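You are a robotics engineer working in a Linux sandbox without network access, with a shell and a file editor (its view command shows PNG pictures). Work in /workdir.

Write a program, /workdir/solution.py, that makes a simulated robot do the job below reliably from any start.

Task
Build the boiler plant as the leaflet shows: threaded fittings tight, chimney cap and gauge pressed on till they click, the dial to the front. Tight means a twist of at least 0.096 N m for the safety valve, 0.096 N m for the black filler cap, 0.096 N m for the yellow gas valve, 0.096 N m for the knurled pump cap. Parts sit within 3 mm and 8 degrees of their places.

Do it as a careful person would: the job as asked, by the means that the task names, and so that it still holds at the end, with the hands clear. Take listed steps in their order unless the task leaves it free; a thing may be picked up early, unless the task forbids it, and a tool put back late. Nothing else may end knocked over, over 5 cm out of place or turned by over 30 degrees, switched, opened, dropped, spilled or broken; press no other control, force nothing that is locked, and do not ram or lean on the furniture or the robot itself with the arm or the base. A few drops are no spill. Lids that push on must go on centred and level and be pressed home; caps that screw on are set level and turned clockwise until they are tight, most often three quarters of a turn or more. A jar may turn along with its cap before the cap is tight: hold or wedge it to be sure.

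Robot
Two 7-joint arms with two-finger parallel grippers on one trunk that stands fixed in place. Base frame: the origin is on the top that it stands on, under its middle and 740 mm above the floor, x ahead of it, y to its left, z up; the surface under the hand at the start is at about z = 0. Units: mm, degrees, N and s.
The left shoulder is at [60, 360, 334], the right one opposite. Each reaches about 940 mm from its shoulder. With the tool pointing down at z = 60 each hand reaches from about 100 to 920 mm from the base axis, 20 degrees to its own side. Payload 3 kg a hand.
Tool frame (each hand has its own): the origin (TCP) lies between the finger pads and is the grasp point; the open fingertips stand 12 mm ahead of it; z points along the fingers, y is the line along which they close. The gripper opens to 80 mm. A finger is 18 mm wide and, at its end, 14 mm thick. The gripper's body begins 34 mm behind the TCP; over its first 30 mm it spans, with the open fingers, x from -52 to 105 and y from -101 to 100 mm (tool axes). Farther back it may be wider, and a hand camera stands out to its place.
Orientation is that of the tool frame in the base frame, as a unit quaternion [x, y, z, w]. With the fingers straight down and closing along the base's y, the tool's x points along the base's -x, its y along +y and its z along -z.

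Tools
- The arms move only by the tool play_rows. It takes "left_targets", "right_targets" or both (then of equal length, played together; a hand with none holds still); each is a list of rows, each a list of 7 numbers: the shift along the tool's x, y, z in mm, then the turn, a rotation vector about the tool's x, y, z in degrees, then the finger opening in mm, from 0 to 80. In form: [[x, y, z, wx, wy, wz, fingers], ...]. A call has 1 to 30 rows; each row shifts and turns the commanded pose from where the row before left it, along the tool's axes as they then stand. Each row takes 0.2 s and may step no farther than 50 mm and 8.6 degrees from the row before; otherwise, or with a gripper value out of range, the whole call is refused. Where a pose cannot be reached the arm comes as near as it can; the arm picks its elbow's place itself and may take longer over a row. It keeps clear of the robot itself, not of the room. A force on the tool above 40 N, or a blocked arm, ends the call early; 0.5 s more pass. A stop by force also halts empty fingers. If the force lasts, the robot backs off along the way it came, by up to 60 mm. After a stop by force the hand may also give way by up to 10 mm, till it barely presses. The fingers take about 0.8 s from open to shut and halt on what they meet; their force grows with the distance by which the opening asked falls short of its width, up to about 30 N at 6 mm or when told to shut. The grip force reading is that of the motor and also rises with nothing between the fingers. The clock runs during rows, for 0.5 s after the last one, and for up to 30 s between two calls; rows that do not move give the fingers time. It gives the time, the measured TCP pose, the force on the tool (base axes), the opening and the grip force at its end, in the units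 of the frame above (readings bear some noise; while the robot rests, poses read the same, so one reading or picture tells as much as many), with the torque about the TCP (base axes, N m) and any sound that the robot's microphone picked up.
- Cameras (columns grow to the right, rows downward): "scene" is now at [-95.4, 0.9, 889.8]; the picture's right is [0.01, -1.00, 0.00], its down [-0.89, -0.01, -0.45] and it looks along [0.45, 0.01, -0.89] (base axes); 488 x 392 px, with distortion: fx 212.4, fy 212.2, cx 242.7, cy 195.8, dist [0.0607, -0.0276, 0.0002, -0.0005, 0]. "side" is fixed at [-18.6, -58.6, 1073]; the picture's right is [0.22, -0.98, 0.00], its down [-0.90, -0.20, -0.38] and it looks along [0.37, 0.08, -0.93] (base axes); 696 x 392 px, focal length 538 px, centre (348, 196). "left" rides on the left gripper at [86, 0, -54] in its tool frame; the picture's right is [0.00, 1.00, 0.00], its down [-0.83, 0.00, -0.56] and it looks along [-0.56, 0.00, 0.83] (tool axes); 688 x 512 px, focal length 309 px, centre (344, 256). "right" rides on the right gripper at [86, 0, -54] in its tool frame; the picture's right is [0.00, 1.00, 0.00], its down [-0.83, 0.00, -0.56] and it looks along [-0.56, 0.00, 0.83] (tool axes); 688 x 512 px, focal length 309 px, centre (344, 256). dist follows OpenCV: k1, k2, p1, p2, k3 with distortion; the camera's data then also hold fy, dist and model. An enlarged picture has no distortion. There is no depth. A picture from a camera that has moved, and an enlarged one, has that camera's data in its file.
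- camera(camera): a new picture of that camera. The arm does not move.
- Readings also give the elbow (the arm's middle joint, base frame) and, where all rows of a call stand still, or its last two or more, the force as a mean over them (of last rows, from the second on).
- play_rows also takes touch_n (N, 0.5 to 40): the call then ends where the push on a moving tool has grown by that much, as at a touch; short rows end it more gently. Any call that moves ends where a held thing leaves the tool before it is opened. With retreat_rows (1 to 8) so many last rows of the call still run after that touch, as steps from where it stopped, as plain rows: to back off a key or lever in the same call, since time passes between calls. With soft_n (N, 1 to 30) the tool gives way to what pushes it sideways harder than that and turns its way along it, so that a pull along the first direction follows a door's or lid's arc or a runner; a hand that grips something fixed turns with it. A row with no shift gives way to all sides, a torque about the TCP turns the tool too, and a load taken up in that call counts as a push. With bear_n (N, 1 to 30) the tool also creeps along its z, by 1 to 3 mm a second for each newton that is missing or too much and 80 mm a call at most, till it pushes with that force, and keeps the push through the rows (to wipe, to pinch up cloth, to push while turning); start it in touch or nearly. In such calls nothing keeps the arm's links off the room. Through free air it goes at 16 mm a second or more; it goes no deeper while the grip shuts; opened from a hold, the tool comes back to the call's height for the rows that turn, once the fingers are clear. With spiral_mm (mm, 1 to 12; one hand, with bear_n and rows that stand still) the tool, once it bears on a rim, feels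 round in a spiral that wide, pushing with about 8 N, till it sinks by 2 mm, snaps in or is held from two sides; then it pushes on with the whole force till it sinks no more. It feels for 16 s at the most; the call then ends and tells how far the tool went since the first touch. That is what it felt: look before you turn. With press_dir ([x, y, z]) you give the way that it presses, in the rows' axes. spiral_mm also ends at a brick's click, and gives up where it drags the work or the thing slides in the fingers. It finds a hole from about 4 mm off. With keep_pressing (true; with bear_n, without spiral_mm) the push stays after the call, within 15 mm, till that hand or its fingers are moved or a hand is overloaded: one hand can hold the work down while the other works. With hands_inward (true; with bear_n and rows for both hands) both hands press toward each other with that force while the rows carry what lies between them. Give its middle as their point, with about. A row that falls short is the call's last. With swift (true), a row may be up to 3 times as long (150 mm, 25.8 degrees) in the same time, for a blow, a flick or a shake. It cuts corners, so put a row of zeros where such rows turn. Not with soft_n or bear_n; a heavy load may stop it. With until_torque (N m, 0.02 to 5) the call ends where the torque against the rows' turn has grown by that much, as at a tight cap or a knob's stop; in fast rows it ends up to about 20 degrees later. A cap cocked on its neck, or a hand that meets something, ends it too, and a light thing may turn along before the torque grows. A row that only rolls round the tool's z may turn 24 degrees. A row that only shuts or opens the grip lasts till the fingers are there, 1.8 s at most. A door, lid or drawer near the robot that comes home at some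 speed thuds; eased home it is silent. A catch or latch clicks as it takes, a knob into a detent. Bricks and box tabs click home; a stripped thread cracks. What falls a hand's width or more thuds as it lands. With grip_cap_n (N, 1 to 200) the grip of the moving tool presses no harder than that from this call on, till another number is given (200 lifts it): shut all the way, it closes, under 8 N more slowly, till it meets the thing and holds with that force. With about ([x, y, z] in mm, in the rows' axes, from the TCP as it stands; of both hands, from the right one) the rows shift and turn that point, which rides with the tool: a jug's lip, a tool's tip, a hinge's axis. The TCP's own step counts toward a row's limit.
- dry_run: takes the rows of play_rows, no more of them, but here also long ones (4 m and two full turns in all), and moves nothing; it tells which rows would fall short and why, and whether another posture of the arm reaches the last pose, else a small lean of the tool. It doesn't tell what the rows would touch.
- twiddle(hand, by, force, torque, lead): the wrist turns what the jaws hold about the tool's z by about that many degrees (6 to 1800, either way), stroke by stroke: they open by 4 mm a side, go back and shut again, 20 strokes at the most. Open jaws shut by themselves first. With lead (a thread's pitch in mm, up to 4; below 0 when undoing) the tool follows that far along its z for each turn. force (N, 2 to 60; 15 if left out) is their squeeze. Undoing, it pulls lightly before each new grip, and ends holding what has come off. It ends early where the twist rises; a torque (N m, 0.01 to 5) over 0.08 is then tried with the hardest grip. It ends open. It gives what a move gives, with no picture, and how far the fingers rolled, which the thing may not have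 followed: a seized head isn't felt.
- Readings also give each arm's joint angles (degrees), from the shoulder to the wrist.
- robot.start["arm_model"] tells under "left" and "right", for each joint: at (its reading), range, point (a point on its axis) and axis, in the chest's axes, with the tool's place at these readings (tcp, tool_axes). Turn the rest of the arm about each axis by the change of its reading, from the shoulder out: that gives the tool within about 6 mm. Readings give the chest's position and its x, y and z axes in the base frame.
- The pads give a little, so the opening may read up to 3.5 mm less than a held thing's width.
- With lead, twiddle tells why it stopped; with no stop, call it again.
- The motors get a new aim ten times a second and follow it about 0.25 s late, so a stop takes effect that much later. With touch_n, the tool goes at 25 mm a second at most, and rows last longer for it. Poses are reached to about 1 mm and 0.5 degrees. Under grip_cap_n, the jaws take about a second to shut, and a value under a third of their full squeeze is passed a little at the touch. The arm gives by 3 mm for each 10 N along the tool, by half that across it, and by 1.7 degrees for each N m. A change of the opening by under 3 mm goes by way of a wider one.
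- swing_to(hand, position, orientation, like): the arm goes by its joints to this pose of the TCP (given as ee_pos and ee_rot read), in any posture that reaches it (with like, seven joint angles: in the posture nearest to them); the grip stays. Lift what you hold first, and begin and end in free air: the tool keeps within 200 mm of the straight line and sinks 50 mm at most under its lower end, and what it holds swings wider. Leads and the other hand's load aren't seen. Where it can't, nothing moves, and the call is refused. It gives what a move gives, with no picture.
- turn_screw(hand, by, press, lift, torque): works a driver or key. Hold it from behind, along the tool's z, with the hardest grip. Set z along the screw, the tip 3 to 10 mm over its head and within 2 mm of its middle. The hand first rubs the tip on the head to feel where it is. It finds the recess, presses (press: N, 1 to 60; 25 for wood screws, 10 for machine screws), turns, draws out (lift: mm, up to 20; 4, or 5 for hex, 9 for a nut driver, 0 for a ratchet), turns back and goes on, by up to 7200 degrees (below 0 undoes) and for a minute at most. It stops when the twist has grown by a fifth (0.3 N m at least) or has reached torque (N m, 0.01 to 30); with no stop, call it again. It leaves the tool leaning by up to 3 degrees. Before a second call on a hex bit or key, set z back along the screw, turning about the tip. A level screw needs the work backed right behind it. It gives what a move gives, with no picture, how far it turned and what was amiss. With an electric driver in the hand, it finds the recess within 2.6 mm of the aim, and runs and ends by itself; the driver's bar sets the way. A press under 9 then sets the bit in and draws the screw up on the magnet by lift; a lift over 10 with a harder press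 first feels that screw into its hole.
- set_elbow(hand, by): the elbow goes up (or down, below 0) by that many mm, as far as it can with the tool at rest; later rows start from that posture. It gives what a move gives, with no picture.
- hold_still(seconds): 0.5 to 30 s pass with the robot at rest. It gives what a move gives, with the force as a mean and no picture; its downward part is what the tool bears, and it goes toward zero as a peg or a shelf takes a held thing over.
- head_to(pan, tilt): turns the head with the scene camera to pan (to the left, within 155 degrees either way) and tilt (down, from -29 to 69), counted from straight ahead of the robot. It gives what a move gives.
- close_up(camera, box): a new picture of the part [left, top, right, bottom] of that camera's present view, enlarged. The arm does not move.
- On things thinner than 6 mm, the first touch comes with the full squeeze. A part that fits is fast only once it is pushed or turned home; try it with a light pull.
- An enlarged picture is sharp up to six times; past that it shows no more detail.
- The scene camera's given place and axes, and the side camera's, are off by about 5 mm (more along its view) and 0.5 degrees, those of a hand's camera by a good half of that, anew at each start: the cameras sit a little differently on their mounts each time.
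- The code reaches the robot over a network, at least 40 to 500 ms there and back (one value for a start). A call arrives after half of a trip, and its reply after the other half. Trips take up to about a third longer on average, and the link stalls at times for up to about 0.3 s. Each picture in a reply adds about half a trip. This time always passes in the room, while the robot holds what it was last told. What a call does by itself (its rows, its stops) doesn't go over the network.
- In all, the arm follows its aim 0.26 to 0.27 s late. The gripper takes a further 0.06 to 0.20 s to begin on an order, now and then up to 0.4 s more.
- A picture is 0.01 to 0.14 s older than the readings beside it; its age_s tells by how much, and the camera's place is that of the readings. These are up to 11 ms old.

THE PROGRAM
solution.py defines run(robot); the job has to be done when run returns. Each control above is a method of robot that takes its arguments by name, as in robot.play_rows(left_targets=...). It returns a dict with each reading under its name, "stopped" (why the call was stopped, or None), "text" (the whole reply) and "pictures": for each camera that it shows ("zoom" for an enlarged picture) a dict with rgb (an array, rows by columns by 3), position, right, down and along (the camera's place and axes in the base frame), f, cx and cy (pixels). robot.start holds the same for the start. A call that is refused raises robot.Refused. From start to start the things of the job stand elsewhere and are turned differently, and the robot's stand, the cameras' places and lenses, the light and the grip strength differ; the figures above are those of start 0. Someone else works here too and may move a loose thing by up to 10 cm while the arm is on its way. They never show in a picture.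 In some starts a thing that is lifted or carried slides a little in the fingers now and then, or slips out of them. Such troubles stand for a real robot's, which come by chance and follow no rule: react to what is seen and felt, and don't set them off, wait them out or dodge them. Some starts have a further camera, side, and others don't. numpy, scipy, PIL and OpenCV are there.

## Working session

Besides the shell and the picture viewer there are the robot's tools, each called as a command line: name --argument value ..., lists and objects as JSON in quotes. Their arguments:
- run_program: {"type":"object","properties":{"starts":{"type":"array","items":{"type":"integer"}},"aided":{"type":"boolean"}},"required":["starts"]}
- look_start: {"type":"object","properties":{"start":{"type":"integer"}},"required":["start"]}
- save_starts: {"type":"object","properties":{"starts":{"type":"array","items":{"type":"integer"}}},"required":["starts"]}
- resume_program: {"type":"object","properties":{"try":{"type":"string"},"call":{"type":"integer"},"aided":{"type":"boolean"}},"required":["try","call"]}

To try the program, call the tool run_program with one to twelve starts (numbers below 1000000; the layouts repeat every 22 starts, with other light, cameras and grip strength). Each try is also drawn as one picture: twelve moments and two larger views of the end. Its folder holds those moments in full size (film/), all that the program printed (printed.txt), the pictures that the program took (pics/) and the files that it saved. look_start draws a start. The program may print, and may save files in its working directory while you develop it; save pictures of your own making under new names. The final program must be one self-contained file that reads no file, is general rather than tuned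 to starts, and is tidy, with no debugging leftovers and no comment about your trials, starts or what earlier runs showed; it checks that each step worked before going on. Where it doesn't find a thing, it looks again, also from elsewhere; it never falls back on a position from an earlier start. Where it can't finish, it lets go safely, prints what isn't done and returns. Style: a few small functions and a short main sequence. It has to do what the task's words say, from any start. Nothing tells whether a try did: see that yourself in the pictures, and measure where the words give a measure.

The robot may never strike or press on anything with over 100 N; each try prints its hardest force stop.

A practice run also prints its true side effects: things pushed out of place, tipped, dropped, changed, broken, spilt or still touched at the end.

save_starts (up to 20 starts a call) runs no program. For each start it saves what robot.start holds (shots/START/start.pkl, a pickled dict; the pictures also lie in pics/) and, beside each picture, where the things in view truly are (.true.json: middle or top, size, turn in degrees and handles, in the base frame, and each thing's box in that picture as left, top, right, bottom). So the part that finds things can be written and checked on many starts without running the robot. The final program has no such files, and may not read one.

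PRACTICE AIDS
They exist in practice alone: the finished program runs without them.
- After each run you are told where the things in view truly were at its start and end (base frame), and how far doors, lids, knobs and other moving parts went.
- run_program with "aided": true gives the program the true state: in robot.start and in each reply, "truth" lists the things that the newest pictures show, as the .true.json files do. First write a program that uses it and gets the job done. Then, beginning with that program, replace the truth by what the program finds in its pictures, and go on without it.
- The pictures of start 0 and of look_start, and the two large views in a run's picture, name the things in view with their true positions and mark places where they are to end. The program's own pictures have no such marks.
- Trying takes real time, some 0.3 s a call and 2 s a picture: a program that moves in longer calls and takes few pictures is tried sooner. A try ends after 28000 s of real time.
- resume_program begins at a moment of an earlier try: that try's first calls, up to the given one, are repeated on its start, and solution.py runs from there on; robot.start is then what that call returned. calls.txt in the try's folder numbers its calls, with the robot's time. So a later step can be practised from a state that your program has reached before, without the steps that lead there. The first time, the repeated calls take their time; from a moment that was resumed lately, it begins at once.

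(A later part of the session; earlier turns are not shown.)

```bash
cd /workdir && cat src/55_colours.py
```

```text
# ---------------------------------------------------------------- finding things by their colours

# Each material as a mixture. A term holds its share, then the means and the spreads of
# log(red / green), log(blue / green) and log(green), in hundredths, with the table's green made TABLE_GREEN.
TABLE_GREEN = np.array([80, 96, 82])
PALETTE = {
    GREEN: [(95, -17, -14, 469, 4, 4, 17), (5, -17, -14, 430, 5, 5, 30), (30, 62, 6, 410, 4, 3, 13)],
    ENAMEL: [(5, -25, -14, 388, 9, 9, 28), (61, -35, -14, 440, 6, 4, 15), (34, -19, -5, 454, 5, 5, 19)],
    WOOD: [(3, 19, -21, 400, 7, 5, 28), (10, 21, -18, 449, 4, 5, 27), (87, 19, -17, 482, 4, 4, 17)],
    BRASS: [(55, 22, -67, 423, 14, 15, 23), (8, -2, -40, 423, 7, 10, 27), (28, 18, -48, 478, 6, 12, 34),
            (9, 8, -25, 540, 4, 13, 15)],
    COPPER: [(5, 59, -65, 362, 7, 14, 25), (34, 48, -50, 403, 7, 9, 20), (33, 36, -36, 419, 10, 8, 20),
             (23, 33, -28, 467, 6, 6, 30), (5, 20, -15, 535, 8, 8, 15)],
    LAGGING: [(78, 42, -26, 402, 6, 8, 29), (22, 30, -8, 444, 6, 8, 17)],
    BLACK: [(29, 10, -6, 354, 7, 7, 18), (30, -8, -7, 345, 7, 7, 30), (10, 19, -13, 355, 6, 8, 30),
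            (31, 2, 9, 413, 4, 5, 30)],
    STEEL: [(25, 0, 6, 457, 5, 6, 28), (25, 1, 6, 521, 4, 6, 25), (25, -14, -10, 415, 7, 5, 25),
            (25, 22, -16, 425, 6, 5, 25)],
    RED: [(65, 87, -9, 351, 13, 7, 28), (25, 67, 3, 425, 12, 5, 23), (10, 40, 5, 460, 12, 6, 25)],
    BLUE: [(46, -22, 28, 391, 15, 11, 34), (31, -35, 49, 428, 7, 6, 20), (22, -20, 41, 460, 5, 5, 18)],
    YELLOW: [(15, 23, -75, 430, 9, 23, 17), (55, 24, -87, 481, 4, 13, 22), (30, 18, -55, 502, 5, 11, 16)],
    WHITE: [(30, 0, -2, 480, 7, 6, 20), (70, 4, 0, 516, 4, 5, 16)],
    PAPER: [(100, 3, 2, 500, 6, 6, 30)],
}
HUE_LOW, HUE_STEP, HUE_COUNT = np.array([-60, -120, 260]), np.array([4, 4, 14]), np.array([45, 48, 22])
ON_TABLE, ON_PLATE, ON_BOARD, ON_ANY, COVERED = range(5)
BENCH = np.array([[70, -680], [760, 760]])
SIDES = spin([(0, 0, 0), (180, 0, 0), (0, 90, 0), (90, 0, 0), (0, -90, 0), (-90, 0, 0)])


def gain_table():
    """For each material, background and colour: from 1 where the colour speaks for the material to -1 against."""
    hues = HUE_LOW + (np.indices(HUE_COUNT).reshape(3, -1).T + 0.5) * HUE_STEP
    like = np.array([sum(t[0] * np.exp(-0.5 * (((hues - t[1:4]) / t[4:]) ** 2).sum(1)) / np.prod(t[4:])
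                         for t in PALETTE[m]) for m in range(len(PALETTE))])
    ground = np.stack([*like[:3], like[:3].max(0)])
    gains = np.zeros((len(like), 5, len(hues)), "f4")
    for m, own in enumerate(like):
        rival = 0.3 * np.delete(like, [GREEN, ENAMEL, WOOD, PAPER, m], 0).max(0)
        blame = 0 if m in (ENAMEL, WOOD, PAPER) else 0.5
        gains[m, :4] = (own - ground - blame * rival) / (own + ground + rival + 1e-4)
    gains[STEEL] = gains[STEEL].clip(-0.15)
    return gains.reshape(len(like), -1)


GAINS = gain_table()


def bench_grid(spacing, low=BENCH[0], high=BENCH[1], z=0):
    x, y = np.meshgrid(*(np.arange(a, b, spacing) for a, b in zip(low, high)), indexing="ij")
    return np.stack([x, y, np.full(x.shape, z)], -1).astype("f4")


def pixels(view, points):
    """Each point's pixel, by its number; what falls outside goes to the picture's rim."""
    u, v = np.moveaxis(view.project(points) + np.float32(0.5), -1, 0)
    high, wide = view.rgb.shape[:2]
    return v.clip(0, high - 1).astype(np.int32) * wide + u.clip(0, wide - 1).astype(np.int32)


def balance_colours(views):
    """Sets each camera's colour gains so that the table has its usual green."""
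    for arm in ARMS:
        rgb = np.concatenate([v.rgb.reshape(-1, 3)[pixels(v, bench_grid(15))] for v in views if v.arm is arm]).reshape(-1, 3)
        red, green, blue = rgb.T.astype(float)
        arm.gains = TABLE_GREEN / np.median(rgb[(green > 1.02 * red) & (green > 1.05 * blue) & (green < 1.4 * red)], axis=0)


def find_bench(views):
    """Draws in the far and the side edges of the region searched to those of the green table."""
    grid = bench_grid(5)
    colours = np.array([view.colours[pixels(view, grid)] for view in views])
    seen = colours < HUE_COUNT.prod()
    green = (GAINS[GREEN, colours + seen * ON_BOARD * HUE_COUNT.prod()] > 0.95).sum(0) > 0.5 * seen.sum(0)
    for axis in (0, 1):
        on = np.moveaxis(grid, axis, 0)[green.mean(1 - axis) > 0.12, 0, axis]
        BENCH[:, axis] = on[0], on[-1] - 5


def cover(view, bodies, balls=()):
    """Takes the pixels that these bodies and balls fill out of a picture's colours."""
    mask = np.zeros(view.rgb.shape[:2], np.uint8)
    for shape, pose in bodies:
        quads = shape.quads[(shape.materials != WOOD) & (shape.materials != ENAMEL)]
        for quad in view.project(carry(pose, quads)).clip(-2e4, 2e4).round().astype(np.int32):
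            cv2.fillConvexPoly(mask, quad, 1)
    for ball in balls:
        rim = ball[:3] + ball[3] * SIGHTS
        if carry(inv(view.pose), rim)[:, 2].min() > 10:
            cv2.fillConvexPoly(mask, cv2.convexHull(view.project(rim).clip(-2e4, 2e4).astype(np.int32)), 1)
    size = 2 * int(1.2 + view.f / 350) + 1
    view.colours[cv2.dilate(mask, np.ones((size, size), np.uint8)).ravel() > 0] = COVERED * HUE_COUNT.prod()


def read_colours(view, known):
    """Notes each pixel's colour and background, leaving out the robot, the known things and the room beyond."""
    tone = np.log(np.minimum(view.rgb * view.arm.gains.astype("f4"), 255) + 12) * 100
    hue = np.stack([tone[..., 0] - tone[..., 1], tone[..., 2] - tone[..., 1], tone[..., 1]])
    bins = [((h - low) / step).astype(np.int32) for h, low, step in zip(hue, HUE_LOW.tolist(), HUE_STEP.tolist())]
    corner = BENCH[0] - [120, 0]
    plan = np.full((BENCH[1] - corner)[::-1], ON_TABLE, np.uint8)
    for margin in (7, -7):
        for thing, ground in ((BOARD, ON_BOARD), (RACK, ON_BOARD), (PLATE, ON_PLATE)):
            if thing in known:
                box = (thing.shape.corners.max(0) + margin) * [(1, 1, 0), (-1, 1, 0), (-1, -1, 0), (1, -1, 0)]
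                cv2.fillConvexPoly(plan, (carry(thing.pose, box)[:, :2] - corner).astype(np.int32),
                                   ON_ANY if margin > 0 else ground)
    lens = np.array([[view.f, 0, view.centre[0]], [0, view.f, view.centre[1]], [0, 0, 1]])
    ground = cv2.warpPerspective(plan, lens @ (inv(view.pose) @ shift(*corner, 6))[:3, [0, 1, 3]], view.rgb.shape[1::-1],
                                 flags=cv2.INTER_NEAREST, borderValue=COVERED)
    ground[[0, -1]] = ground[:, [0, -1]] = COVERED
    view.colours = (ground.astype(np.int32) * HUE_COUNT.prod() + np.ravel_multi_index(bins, HUE_COUNT, "clip")).astype(np.int32).ravel()
    cover(view, view.robot_parts + [(thing.shape, thing.pose) for thing in known], view.arm_balls)


def best_views(point, views, count=7):
    """The pictures that show the surroundings of a point best."""
    around = (point + 15 * spread(12)).astype("f4")
    worth = [np.mean(v.colours[pixels(v, around)] < COVERED * HUE_COUNT.prod()) ** 2 * v.f / np.linalg.norm(point - v.eye)
             for v in views]
    return [views[k] for k in np.argsort(worth)[::-1][:count] if worth[k] > 0.2 * max(worth)]


def explained(thing, poses, views, every=1):
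    """How much of a picture (square mm, on average) each pose of a thing accounts for by its colours."""
    points, materials, shown = thing.shape.dabs
    points, materials, shown = points[::every], materials[::every], shown[:, ::every]
    moved, back, total = carry(poses.astype("f4"), points), inv(poses), np.zeros(len(poses))
    for view in views:
        sight = np.argmax((carry(back, [view.eye])[:, 0] - thing.shape.middle) @ SIGHTS.T, axis=1)
        total += (GAINS[materials, view.colours[pixels(view, moved)]] * shown[sight]).sum(1)
    return total * every / max(len(views), 1)


def improve(thing, poses, views, spreads, rounds=9):
    """Each of these poses moved, by trial, to where the thing accounts for more; and for how much it does."""
    chance, weights = np.random.default_rng(0), np.log(11 / np.arange(1, 11))
    for size in np.geomspace(1, 0.15, rounds):
        steps = chance.normal(size=(len(poses), 25, 6)) * spreads * size
        steps, middles = np.concatenate([steps, -steps], 1), carry(poses, [thing.shape.middle])
        tried = nudge(poses.repeat(50, 0), steps.reshape(-1, 6), middles[:, 0].repeat(50, 0))
        best = np.argsort(-explained(thing, tried, views, 2).reshape(-1, 50), axis=1)[:, :10, None]
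        poses = nudge(poses, weights @ np.take_along_axis(steps, best, 1) / weights.sum(), middles[:, 0])
    return poses, explained(thing, poses, views)


def likely_spots(part, views, low, high, count):
    """The spots between two corners where the pictures agree best on a part's main colours."""
    gain = (0.5 * GAINS[part.shape.shares > 0.2].max(0) + GAINS[part.shape.shares.argmax()].clip(-0.25)).clip(-0.4)
    spacing = 3 + part.shape.radius / 15
    grid = np.stack([bench_grid(spacing, np.maximum(low, BENCH[0] + 25), np.minimum(high, BENCH[1] - 30), z)
                     for z in np.linspace(6, 1.8 * part.shape.middle[2] + 6, 4)])
    colours = np.array([view.colours[pixels(view, grid)] for view in views])
    votes = gain[colours].sum(0) / ((colours < COVERED * HUE_COUNT.prod()).sum(0) + 0.15 * len(views))
    blur = np.sqrt(part.shape.area) / 5 / spacing
    votes, spots = np.max([cv2.GaussianBlur(layer, (0, 0), blur) for layer in votes], axis=0), []
    votes -= cv2.GaussianBlur(votes, (0, 0), 6 * blur).clip(0)
    along, behind, _ = np.moveaxis(carry(inv(LEAFLET.pose), grid[1]), 2, 0)
    votes[(post_room(grid[1][:, :, None]) < 0) | (abs(along) < 220) & (behind > -70)] = -1
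    for _ in range(count):
        spots.append(grid[1].reshape(-1, 3)[votes.argmax()])
        votes[np.linalg.norm(grid[1] - spots[-1], axis=2) < 10 + 0.6 * part.shape.radius] = -1
    return spots


def same_pose(thing, A, B):
    """How far (mm) the thing's corners lie from one pose to the other, allowing for its symmetry."""
    points = thing.shape.corners[::len(thing.shape.corners) // 40 + 1]
    return np.linalg.norm(carry(A @ thing.twins, points) - carry(B, points), axis=2).max(1).min()


def distinct(thing, poses, amounts, count):
    """The best few of these poses that differ from each other and account for nearly as much as the best."""
    kept = []
    for k in np.argsort(-amounts)[:6 * count]:
        if len(kept) < count and amounts[k] >= amounts.max() - 0.4 * abs(amounts.max()) and all(
                same_pose(thing, poses[k], pose) > 0.5 * thing.shape.radius for pose in kept):
            kept.append(poses[k])
    return np.array(kept)


def resting_poses(part, spot, views, reach, count):
    """The best few ways in which a part may stand or lie near a spot, improved by trial, and their amounts."""
    steps = frame(list(itertools.product((-reach, 0, reach), (-reach, 0, reach), (0, 9))))
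    poses = []
    for k, side in enumerate(SIDES[:{1: 6, 2: 4}.get(len(part.twins), 3)] @ frame(-part.shape.heart)):
        headings = turn("z", range(0, 360 // len(part.twins) if k < 2 else 360, 15))
        poses.append(shift(*spot[:2], -carry(side, part.shape.corners)[:, 2].min()) @ headings @ side)
    poses = steps @ np.concatenate(poses)[:, None]
    amounts = explained(part, poses.reshape(-1, 4, 4), views[:5], 4).reshape(len(poses), -1)
    starts = distinct(part, poses[np.arange(len(poses)), amounts.argmax(1)], amounts.max(1), count)
    return improve(part, starts, views, np.repeat([2 + part.shape.radius / 15, 4 + part.shape.radius / 5], 3))


def best_guess(part, views, low, high, effort):
    """The pose between two corners in which a part accounts for most, that amount, and the pictures used."""
    found = []
    for spot in likely_spots(part, views, low, high, 4 * effort):
        near = best_views(spot, views)
        poses, amounts = resting_poses(part, spot, near, 2 + effort * part.shape.radius / 10, 1 + effort)
        found += [(poses[k], amounts[k], near) for k in np.argsort(-amounts)[:effort]]
    worth = np.array([amount * min(len(near) / 4, 1) for _, amount, near in found]) / part.shape.area
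    close = np.nonzero(worth > worth.max() - 0.3 * effort)[0]
    for k in close if len(close) > 1 else []:
        part.pose = found[k][0]
        worth[k] += 1.5 * effort * fit_outlines({part: LOOSE}, found[k][2], (4, 2), most=160)[part][0]
    part.pose = None
    note("  guess", part.name, *["%s %.2f %.2f |" % (carry(f[0], [part.shape.middle])[0].round(), f[1] / part.shape.area, w) for f, w in zip(found, worth)])  # dev
    return found[worth.argmax()]


def choose(thing, poses, views, reaches=(4, 2.5, 1.5), stiffness=LOOSE):
    """Gives a thing the pose, grown from one of these, that edges and colours bear out best; returns how well."""
    top = thing.shape.corners[thing.shape.corners[:, 2] > thing.shape.corners[:, 2].max() - 0.5]
    stands_on_head = np.ptp(top[:, :2], axis=0).min() > 0.5 * top[0, 2]
    results = []
    for thing.pose in poses:
        edges, length = fit_outlines({thing: stiffness}, views, reaches, most=160)[thing]
        colours = explained(thing, thing.pose[None], views)[0] / thing.shape.area
        odd = np.interp(thing.pose[2, 2], [-0.8, -0.4, 0.6, 0.9], [0.03 if stands_on_head else 0.2, 0.02, 0.02, 0])
        results.append((edges, length, colours, odd, thing.pose))
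    usual = np.mean([result[1] for result in results]) + 1
    edges, _, colours, _, thing.pose = max(results, key=lambda r: (r[0] - 0.15) * r[1] / usual + 0.5 * r[2] - r[3])
    note("  choose", thing.name, thing.middle, "tilt %.0f" % angle(thing.pose[:3, 2], UP), " | ".join("%.2f %.2f %.2f t%.0f" % (r[0], r[1] / usual, r[2], angle(r[4][:3, 2], UP)) for r in results))  # dev
    return edges, colours


def flat_pose(thing, views, away_from=None):
    """The pose, flat on the table, in which a big thing accounts for most in all the pictures."""
    spots = bench_grid(55, BENCH[0] + 90, BENCH[1] - 60).reshape(-1, 3)
    if away_from is not None:
        spots = spots[np.linalg.norm(spots - away_from, axis=1) > 260]
    poses = (frame(spots)[:, None] @ turn("z", range(0, 360, 20))).reshape(-1, 4, 4)
    poses = poses[np.argsort(-explained(thing, poses, views, 8))[:8]]
    poses, amounts = improve(thing, poses, views, [25, 25, 0, 0, 0, 10], 12)
    return poses[amounts.argmax()]


def find_plate(views):
    for view in views:
        read_colours(view, [BOARD, RACK])
    return choose(PLATE, flat_pose(PLATE, views) @ turn("z", [0, 180]), views, (10, 5, 2.5), FLAT)


def find_furniture(views):
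    """Finds the boards, the leaflet and the bedplate, and by them how the cameras sit on their mounts."""
    balance_colours(views)
    for view in views:
        read_colours(view, [])
    find_bench(views)
    for view in views:
        read_colours(view, [])
    LEAFLET.pose, BOARD.pose = flat_pose(LEAFLET, views), flat_pose(BOARD, views)
    RACK.pose = flat_pose(BOARD, views, BOARD.middle)
    fit_outlines(dict.fromkeys([BOARD, RACK], FLAT), views, [30, 16, 8, 4], play(3, 3, 0.3, 0.3), 200)
    results, boards = [], [BOARD.pose, RACK.pose]
    for k, flip in itertools.product((0, 1), (0, 180)):
        BOARD.pose, RACK.pose = boards[1 - k], boards[k] @ turn("z", flip)
        results.append((fit_outlines({RACK: FLAT}, views, [5, 3])[RACK][0], BOARD.pose, RACK.pose))
    note("racks", [round(r[0], 2) for r in results], "bench", BENCH.ravel())  # dev
    _, BOARD.pose, RACK.pose = max(results, key=lambda result: result[0])
    find_plate(views)
    return fit_outlines(dict.fromkeys(FURNITURE, FLAT), views, [25, 12, 6, 3])


def settle_on(part, pose, views):
    """Tries all the ways in which a part may rest where this pose has it; tells whether the best is borne out."""
    poses, amounts = resting_poses(part, carry(pose, [part.shape.heart])[0], views, 2, 10)
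    poses = distinct(part, np.r_[poses, [pose]], np.r_[amounts, explained(part, pose[None], views)], 8)
    part.trust = choose(part, poses, views)
    return part.trust[0] > 0.26 and part.trust[1] > 0.15


def find_parts(parts, views, low=BENCH[0], high=BENCH[1]):
    """Finds parts in the pictures. The one that accounts for most takes its pixels first; doubtful ones wait."""
    for part in parts:
        part.pose = None
    for view in views:
        read_colours(view, standing())
    for effort in (1, 2, 3):
        guesses = {part: (None, 1.3 * part.shape.area, []) for part in parts if part.pose is None}
        while guesses:
            part = max(guesses, key=lambda each: guesses[each][1])
            pose, amount, near = guesses.pop(part)
            if pose is None or explained(part, pose[None], near)[0] < amount - 0.1 * abs(amount):
                guesses[part] = best_guess(part, views, low, high, effort)
            elif settle_on(part, pose, near) or effort == 3:
                for view in views:
                    cover(view, [(part.shape, part.pose)])
            else:
                part.pose = None
```

run_program --starts '[3,9,10,19]'

```text
start 3: the program ran to its end; ended at 76 s after 51 calls; force stops 0; side effects: none; picture: runs/015_start3/film.png
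truly, at the start (base frame, mm): boiler bedplate middle [380.0, -50.0, 7.0], turned -90.0 degrees; ceramic burner middle [295.0, 434.0, 26.0], turned 144.0 degrees; boiler saddle middle [194.0, 190.0, 23.0], turned 65.0 degrees; boiler saddle middle [138.0, 66.0, 23.0], turned -68.0 degrees; copper boiler middle [482.0, 316.0, 47.0], turned -77.0 degrees; steam dome middle [419.0, -523.0, 15.0], turned -149.0 degrees; black chimney middle [274.0, 154.0, 40.0], turned -80.0 degrees; red gas tank middle [215.0, -43.0, 31.0], turned 126.0 degrees; blue water tank middle [193.0, 264.0, 29.0], turned -135.0 degrees; hand pump middle [354.0, 263.0, 34.0], turned 83.0 degrees; wing valve middle [605.0, -411.0, 6.0], turned -47.0 degrees; pump ram middle [416.0, -262.0, 34.0], turned -175.0 degrees; yellow gas pipe middle [217.0, -130.0, 21.0], turned 141.0 degrees; white feed pipe middle [510.0, -308.0, 31.0], turned -122.0 degrees; blue water pipe middle [560.0, -462.0, 21.0], turned -157.0 degrees; safety valve middle [491.0, -490.0, 22.0], turned 66.0 degrees
truly, at the end (base frame, mm): boiler bedplate middle [380.0, -50.0, 7.0], turned -90.0 degrees; ceramic burner middle [295.0, 434.0, 26.0], turned 144.0 degrees; boiler saddle middle [194.0, 190.0, 23.0], turned 65.0 degrees; boiler saddle middle [138.0, 66.0, 23.0], turned -68.0 degrees; copper boiler middle [482.0, 316.0, 47.0], turned -77.0 degrees; steam dome middle [419.0, -523.0, 15.0], turned -149.0 degrees; black chimney middle [274.0, 154.0, 40.0], turned -80.0 degrees; red gas tank middle [215.0, -43.0, 31.0], turned 126.0 degrees; blue water tank middle [193.0, 264.0, 29.0], turned -135.0 degrees; hand pump middle [354.0, 263.0, 34.0], turned 83.0 degrees; wing valve middle [605.0, -411.0, 6.0], turned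 -47.0 degrees; pump ram middle [416.0, -262.0, 34.0], turned -175.0 degrees; yellow gas pipe middle [217.0, -130.0, 21.0], turned 141.0 degrees; white feed pipe middle [510.0, -308.0, 31.0], turned -122.0 degrees; blue water pipe middle [560.0, -462.0, 21.0], turned -157.0 degrees; safety valve middle [491.0, -490.0, 22.0], turned 66.0 degrees

start 9: the program ran to its end; ended at 199 s after 122 calls; force stops 2, the hardest at 40 N; side effects: none; picture: runs/015_start9/film.png
truly, at the start (base frame, mm): boiler bedplate middle [380.0, 150.0, 7.0], turned -90.0 degrees; ceramic burner middle [149.0, 553.0, 24.0], turned -104.0 degrees; boiler saddle middle [246.0, 190.0, 23.0], turned -18.0 degrees; boiler saddle middle [222.0, 350.0, 33.0], turned 100.0 degrees; copper boiler middle [479.0, 472.0, 47.0], turned -78.0 degrees; steam dome middle [208.0, 49.0, 15.0], turned -83.0 degrees; black chimney middle [300.0, 339.0, 40.0], turned 17.0 degrees; red gas tank middle [201.0, 310.0, 31.0], turned 45.0 degrees; blue water tank middle [580.0, 497.0, 24.0], turned -162.0 degrees; hand pump middle [309.0, 556.0, 34.0], turned -143.0 degrees; pump ram middle [144.0, -140.0, 24.0], turned -172.0 degrees; yellow gas pipe middle [381.0, -142.0, 31.0], turned -28.0 degrees; white feed pipe middle [488.0, -285.0, 21.0], turned 39.0 degrees; blue water pipe middle [572.0, -110.0, 21.0], turned 77.0 degrees; safety valve middle [461.0, 138.0, 30.0], turned -80.0 degrees; black filler cap middle [256.0, -179.0, 19.0], turned -162.0 degrees
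truly, at the end (base frame, mm): boiler bedplate middle [380.0, 150.0, 7.0], turned -90.0 degrees; ceramic burner middle [149.0, 553.0, 24.0], turned -104.0 degrees; boiler saddle middle [246.0, 190.0, 23.0], turned -18.0 degrees; boiler saddle middle [222.0, 350.0, 33.0], turned 100.0 degrees; copper boiler middle [479.0, 472.0, 47.0], turned -78.0 degrees; steam dome middle [208.0, 49.0, 15.0], turned -83.0 degrees; black chimney middle [300.0, 339.0, 40.0], turned 17.0 degrees; red gas tank middle [201.0, 310.0, 31.0], turned 45.0 degrees; blue water tank middle [323.0, 37.0, 32.0], turned 131.0 degrees; hand pump middle [322.0, 125.0, 32.0], turned -90.0 degrees; pump ram middle [322.0, 103.0, 52.0], turned 5.0 degrees; yellow gas pipe middle [381.0, -142.0, 31.0], turned -28.0 degrees; white feed pipe middle [488.0, -285.0, 21.0], turned 39.0 degrees; blue water pipe middle [572.0, -110.0, 21.0], turned 77.0 degrees; safety valve middle [461.0, 138.0, 30.0], turned -80.0 degrees; black filler cap middle [256.0, -179.0, 19.0], turned -162.0 degrees

start 10: the program ran to its end; ended at 222 s after 123 calls; force stops 3, the hardest at 44 N; side effects: none; picture: runs/015_start10/film.png
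truly, at the start (base frame, mm): boiler bedplate middle [380.0, 50.0, 7.0], turned -90.0 degrees; ceramic burner middle [328.0, 381.0, 34.0], turned -78.0 degrees; boiler saddle middle [201.0, 404.0, 33.0], turned 41.0 degrees; boiler saddle middle [203.0, 319.0, 31.0], turned -105.0 degrees; copper boiler middle [479.0, 372.0, 47.0], turned -78.0 degrees; steam dome middle [347.0, -413.0, 15.0], turned -23.0 degrees; black chimney middle [311.0, 218.0, 40.0], turned 59.0 degrees; red gas tank middle [150.0, 88.0, 31.0], turned 177.0 degrees; blue water tank middle [209.0, 167.0, 24.0], turned -146.0 degrees; hand pump middle [405.0, 402.0, 34.0], turned -78.0 degrees; wing valve middle [231.0, -5.0, 10.0], turned -52.0 degrees; pump ram middle [418.0, -415.0, 24.0], turned -19.0 degrees; yellow gas pipe middle [444.0, -206.0, 31.0], turned 98.0 degrees; white feed pipe middle [181.0, -262.0, 21.0], turned -86.0 degrees; blue water pipe middle [192.0, -333.0, 7.0], turned -138.0 degrees; safety valve middle [363.0, 70.0, 30.0], turned 137.0 degrees
truly, at the end (base frame, mm): boiler bedplate middle [380.0, 50.0, 7.0], turned -90.0 degrees; ceramic burner middle [407.0, 50.0, 32.0], turned -90.0 degrees; boiler saddle middle [201.0, 404.0, 33.0], turned 41.0 degrees; boiler saddle middle [203.0, 319.0, 31.0], turned -105.0 degrees; copper boiler middle [479.0, 372.0, 47.0], turned -78.0 degrees; steam dome middle [347.0, -413.0, 15.0], turned -23.0 degrees; black chimney middle [311.0, 218.0, 40.0], turned 59.0 degrees; red gas tank middle [326.0, 132.0, 39.0], turned -90.0 degrees; blue water tank middle [209.0, 167.0, 24.0], turned -146.0 degrees; hand pump middle [405.0, 402.0, 34.0], turned -78.0 degrees; wing valve middle [231.0, -5.0, 10.0], turned -52.0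 degrees; pump ram middle [418.0, -415.0, 24.0], turned -19.0 degrees; yellow gas pipe middle [352.0, 106.0, 69.0], turned 0.0 degrees; white feed pipe middle [181.0, -262.0, 21.0], turned -86.0 degrees; blue water pipe middle [192.0, -333.0, 7.0], turned -138.0 degrees; safety valve middle [363.0, 70.0, 30.0], turned 137.0 degrees

start 19: the program crashed; ended at 65 s after 31 calls; force stops 0; side effects: none; picture: runs/015_start19/film.png
truly, at the start (base frame, mm): boiler bedplate middle [339.0, -80.0, 7.0], turned 0.0 degrees; ceramic burner middle [313.0, 289.0, 34.0], turned -80.0 degrees; boiler saddle middle [179.0, 142.0, 23.0], turned -140.0 degrees; boiler saddle middle [313.0, 108.0, 29.0], turned -161.0 degrees; copper boiler middle [463.0, 274.0, 47.0], turned -80.0 degrees; steam dome middle [413.0, -381.0, 25.0], turned 175.0 degrees; black chimney middle [250.0, 151.0, 40.0], turned -80.0 degrees; red gas tank middle [220.0, 425.0, 31.0], turned 105.0 degrees; blue water tank middle [403.0, 96.0, 24.0], turned -159.0 degrees; hand pump middle [144.0, 235.0, 24.0], turned -135.0 degrees; wing valve middle [197.0, -301.0, 20.0], turned 124.0 degrees; pump ram middle [489.0, -191.0, 24.0], turned 160.0 degrees; yellow gas pipe middle [432.0, -201.0, 21.0], turned -164.0 degrees; white feed pipe middle [419.0, -127.0, 29.0], turned 133.0 degrees; blue water pipe middle [288.0, -521.0, 21.0], turned 178.0 degrees; safety valve middle [340.0, 32.0, 22.0], turned 92.0 degrees
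truly, at the end (base frame, mm): boiler bedplate middle [339.0, -80.0, 7.0], turned 0.0 degrees; ceramic burner middle [313.0, 289.0, 34.0], turned -80.0 degrees; boiler saddle middle [179.0, 142.0, 23.0], turned -140.0 degrees; boiler saddle middle [405.0, 31.0, 15.0], turned 90.0 degrees; copper boiler middle [463.0, 274.0, 47.0], turned -80.0 degrees; steam dome middle [413.0, -381.0, 25.0], turned 175.0 degrees; black chimney middle [250.0, 151.0, 40.0], turned -80.0 degrees; red gas tank middle [220.0, 425.0, 31.0], turned 105.0 degrees; blue water tank middle [403.0, 96.0, 24.0], turned -159.0 degrees; hand pump middle [144.0, 235.0, 24.0], turned -135.0 degrees; wing valve middle [197.0, -301.0, 20.0], turned 124.0 degrees; pump ram middle [489.0, -191.0, 24.0], turned 160.0 degrees; yellow gas pipe middle [432.0, -201.0, 21.0], turned -164.0 degrees; white feed pipe middle [419.0, -127.0, 29.0], turned 133.0 degrees; blue water pipe middle [288.0, -521.0, 21.0], turned 178.0 degrees; safety valve middle [340.0, 32.0, 22.0], turned 92.0 degrees
Traceback (most recent call last):
  File "solution.py", line 1528, in run
    grasp = next_grasp(part, 0)
  File "solution.py", line 1324, in next_grasp
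    return first_plan(part, [final_goal(part)], whim) or grasp_aside(part, whim)
           ~~~~~~~~~~^^^^^^^^^^^^^^^^^^^^^^^^^^^^^^^^
  File "solution.py", line 1267, in first_plan
    return next(filter(None, (plan(part, goal, limit + whim, relief, whim) for goal in goals for limit in (7, 30))), None)
  File "solution.py", line 1267, in <genexpr>
    return next(filter(None, (plan(part, goal, limit + whim, relief, whim) for goal in goals for limit in (7, 30))), None)
                              ~~~~^^^^^^^^^^^^^^^^^^^^^^^^^^^^^^^^^^^^^^^^
  File "solution.py", line 1241, in plan
    (widths, flaws, kinds, tools), both = holds(part), (part.pose @ twins, goal.pose() @ part.twins)
                                                                           ~~~~~~~~~^^
  File "solution.py", line 1271, in <lambda>
    return Goal(lambda: part.place, [host for host, _ in part.seat], part.depth, part.finish)
                        ^^^^^^^^^^
  File "solution.py", line 272, in place
    points = np.array([carry(host.pose, [point])[0] for host, point in self.seat])
                       ~~~~~^^^^^^^^^^^^^^^^^^^^
  File "solution.py", line 51, in carry
    return np.asarray(points) @ np.swapaxes(T[..., :3, :3], -1, -2) + T[..., None, :3, 3]
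                                            ~^^^^^^^^^^^^^
TypeError: 'NoneType' object is not subscriptable
```

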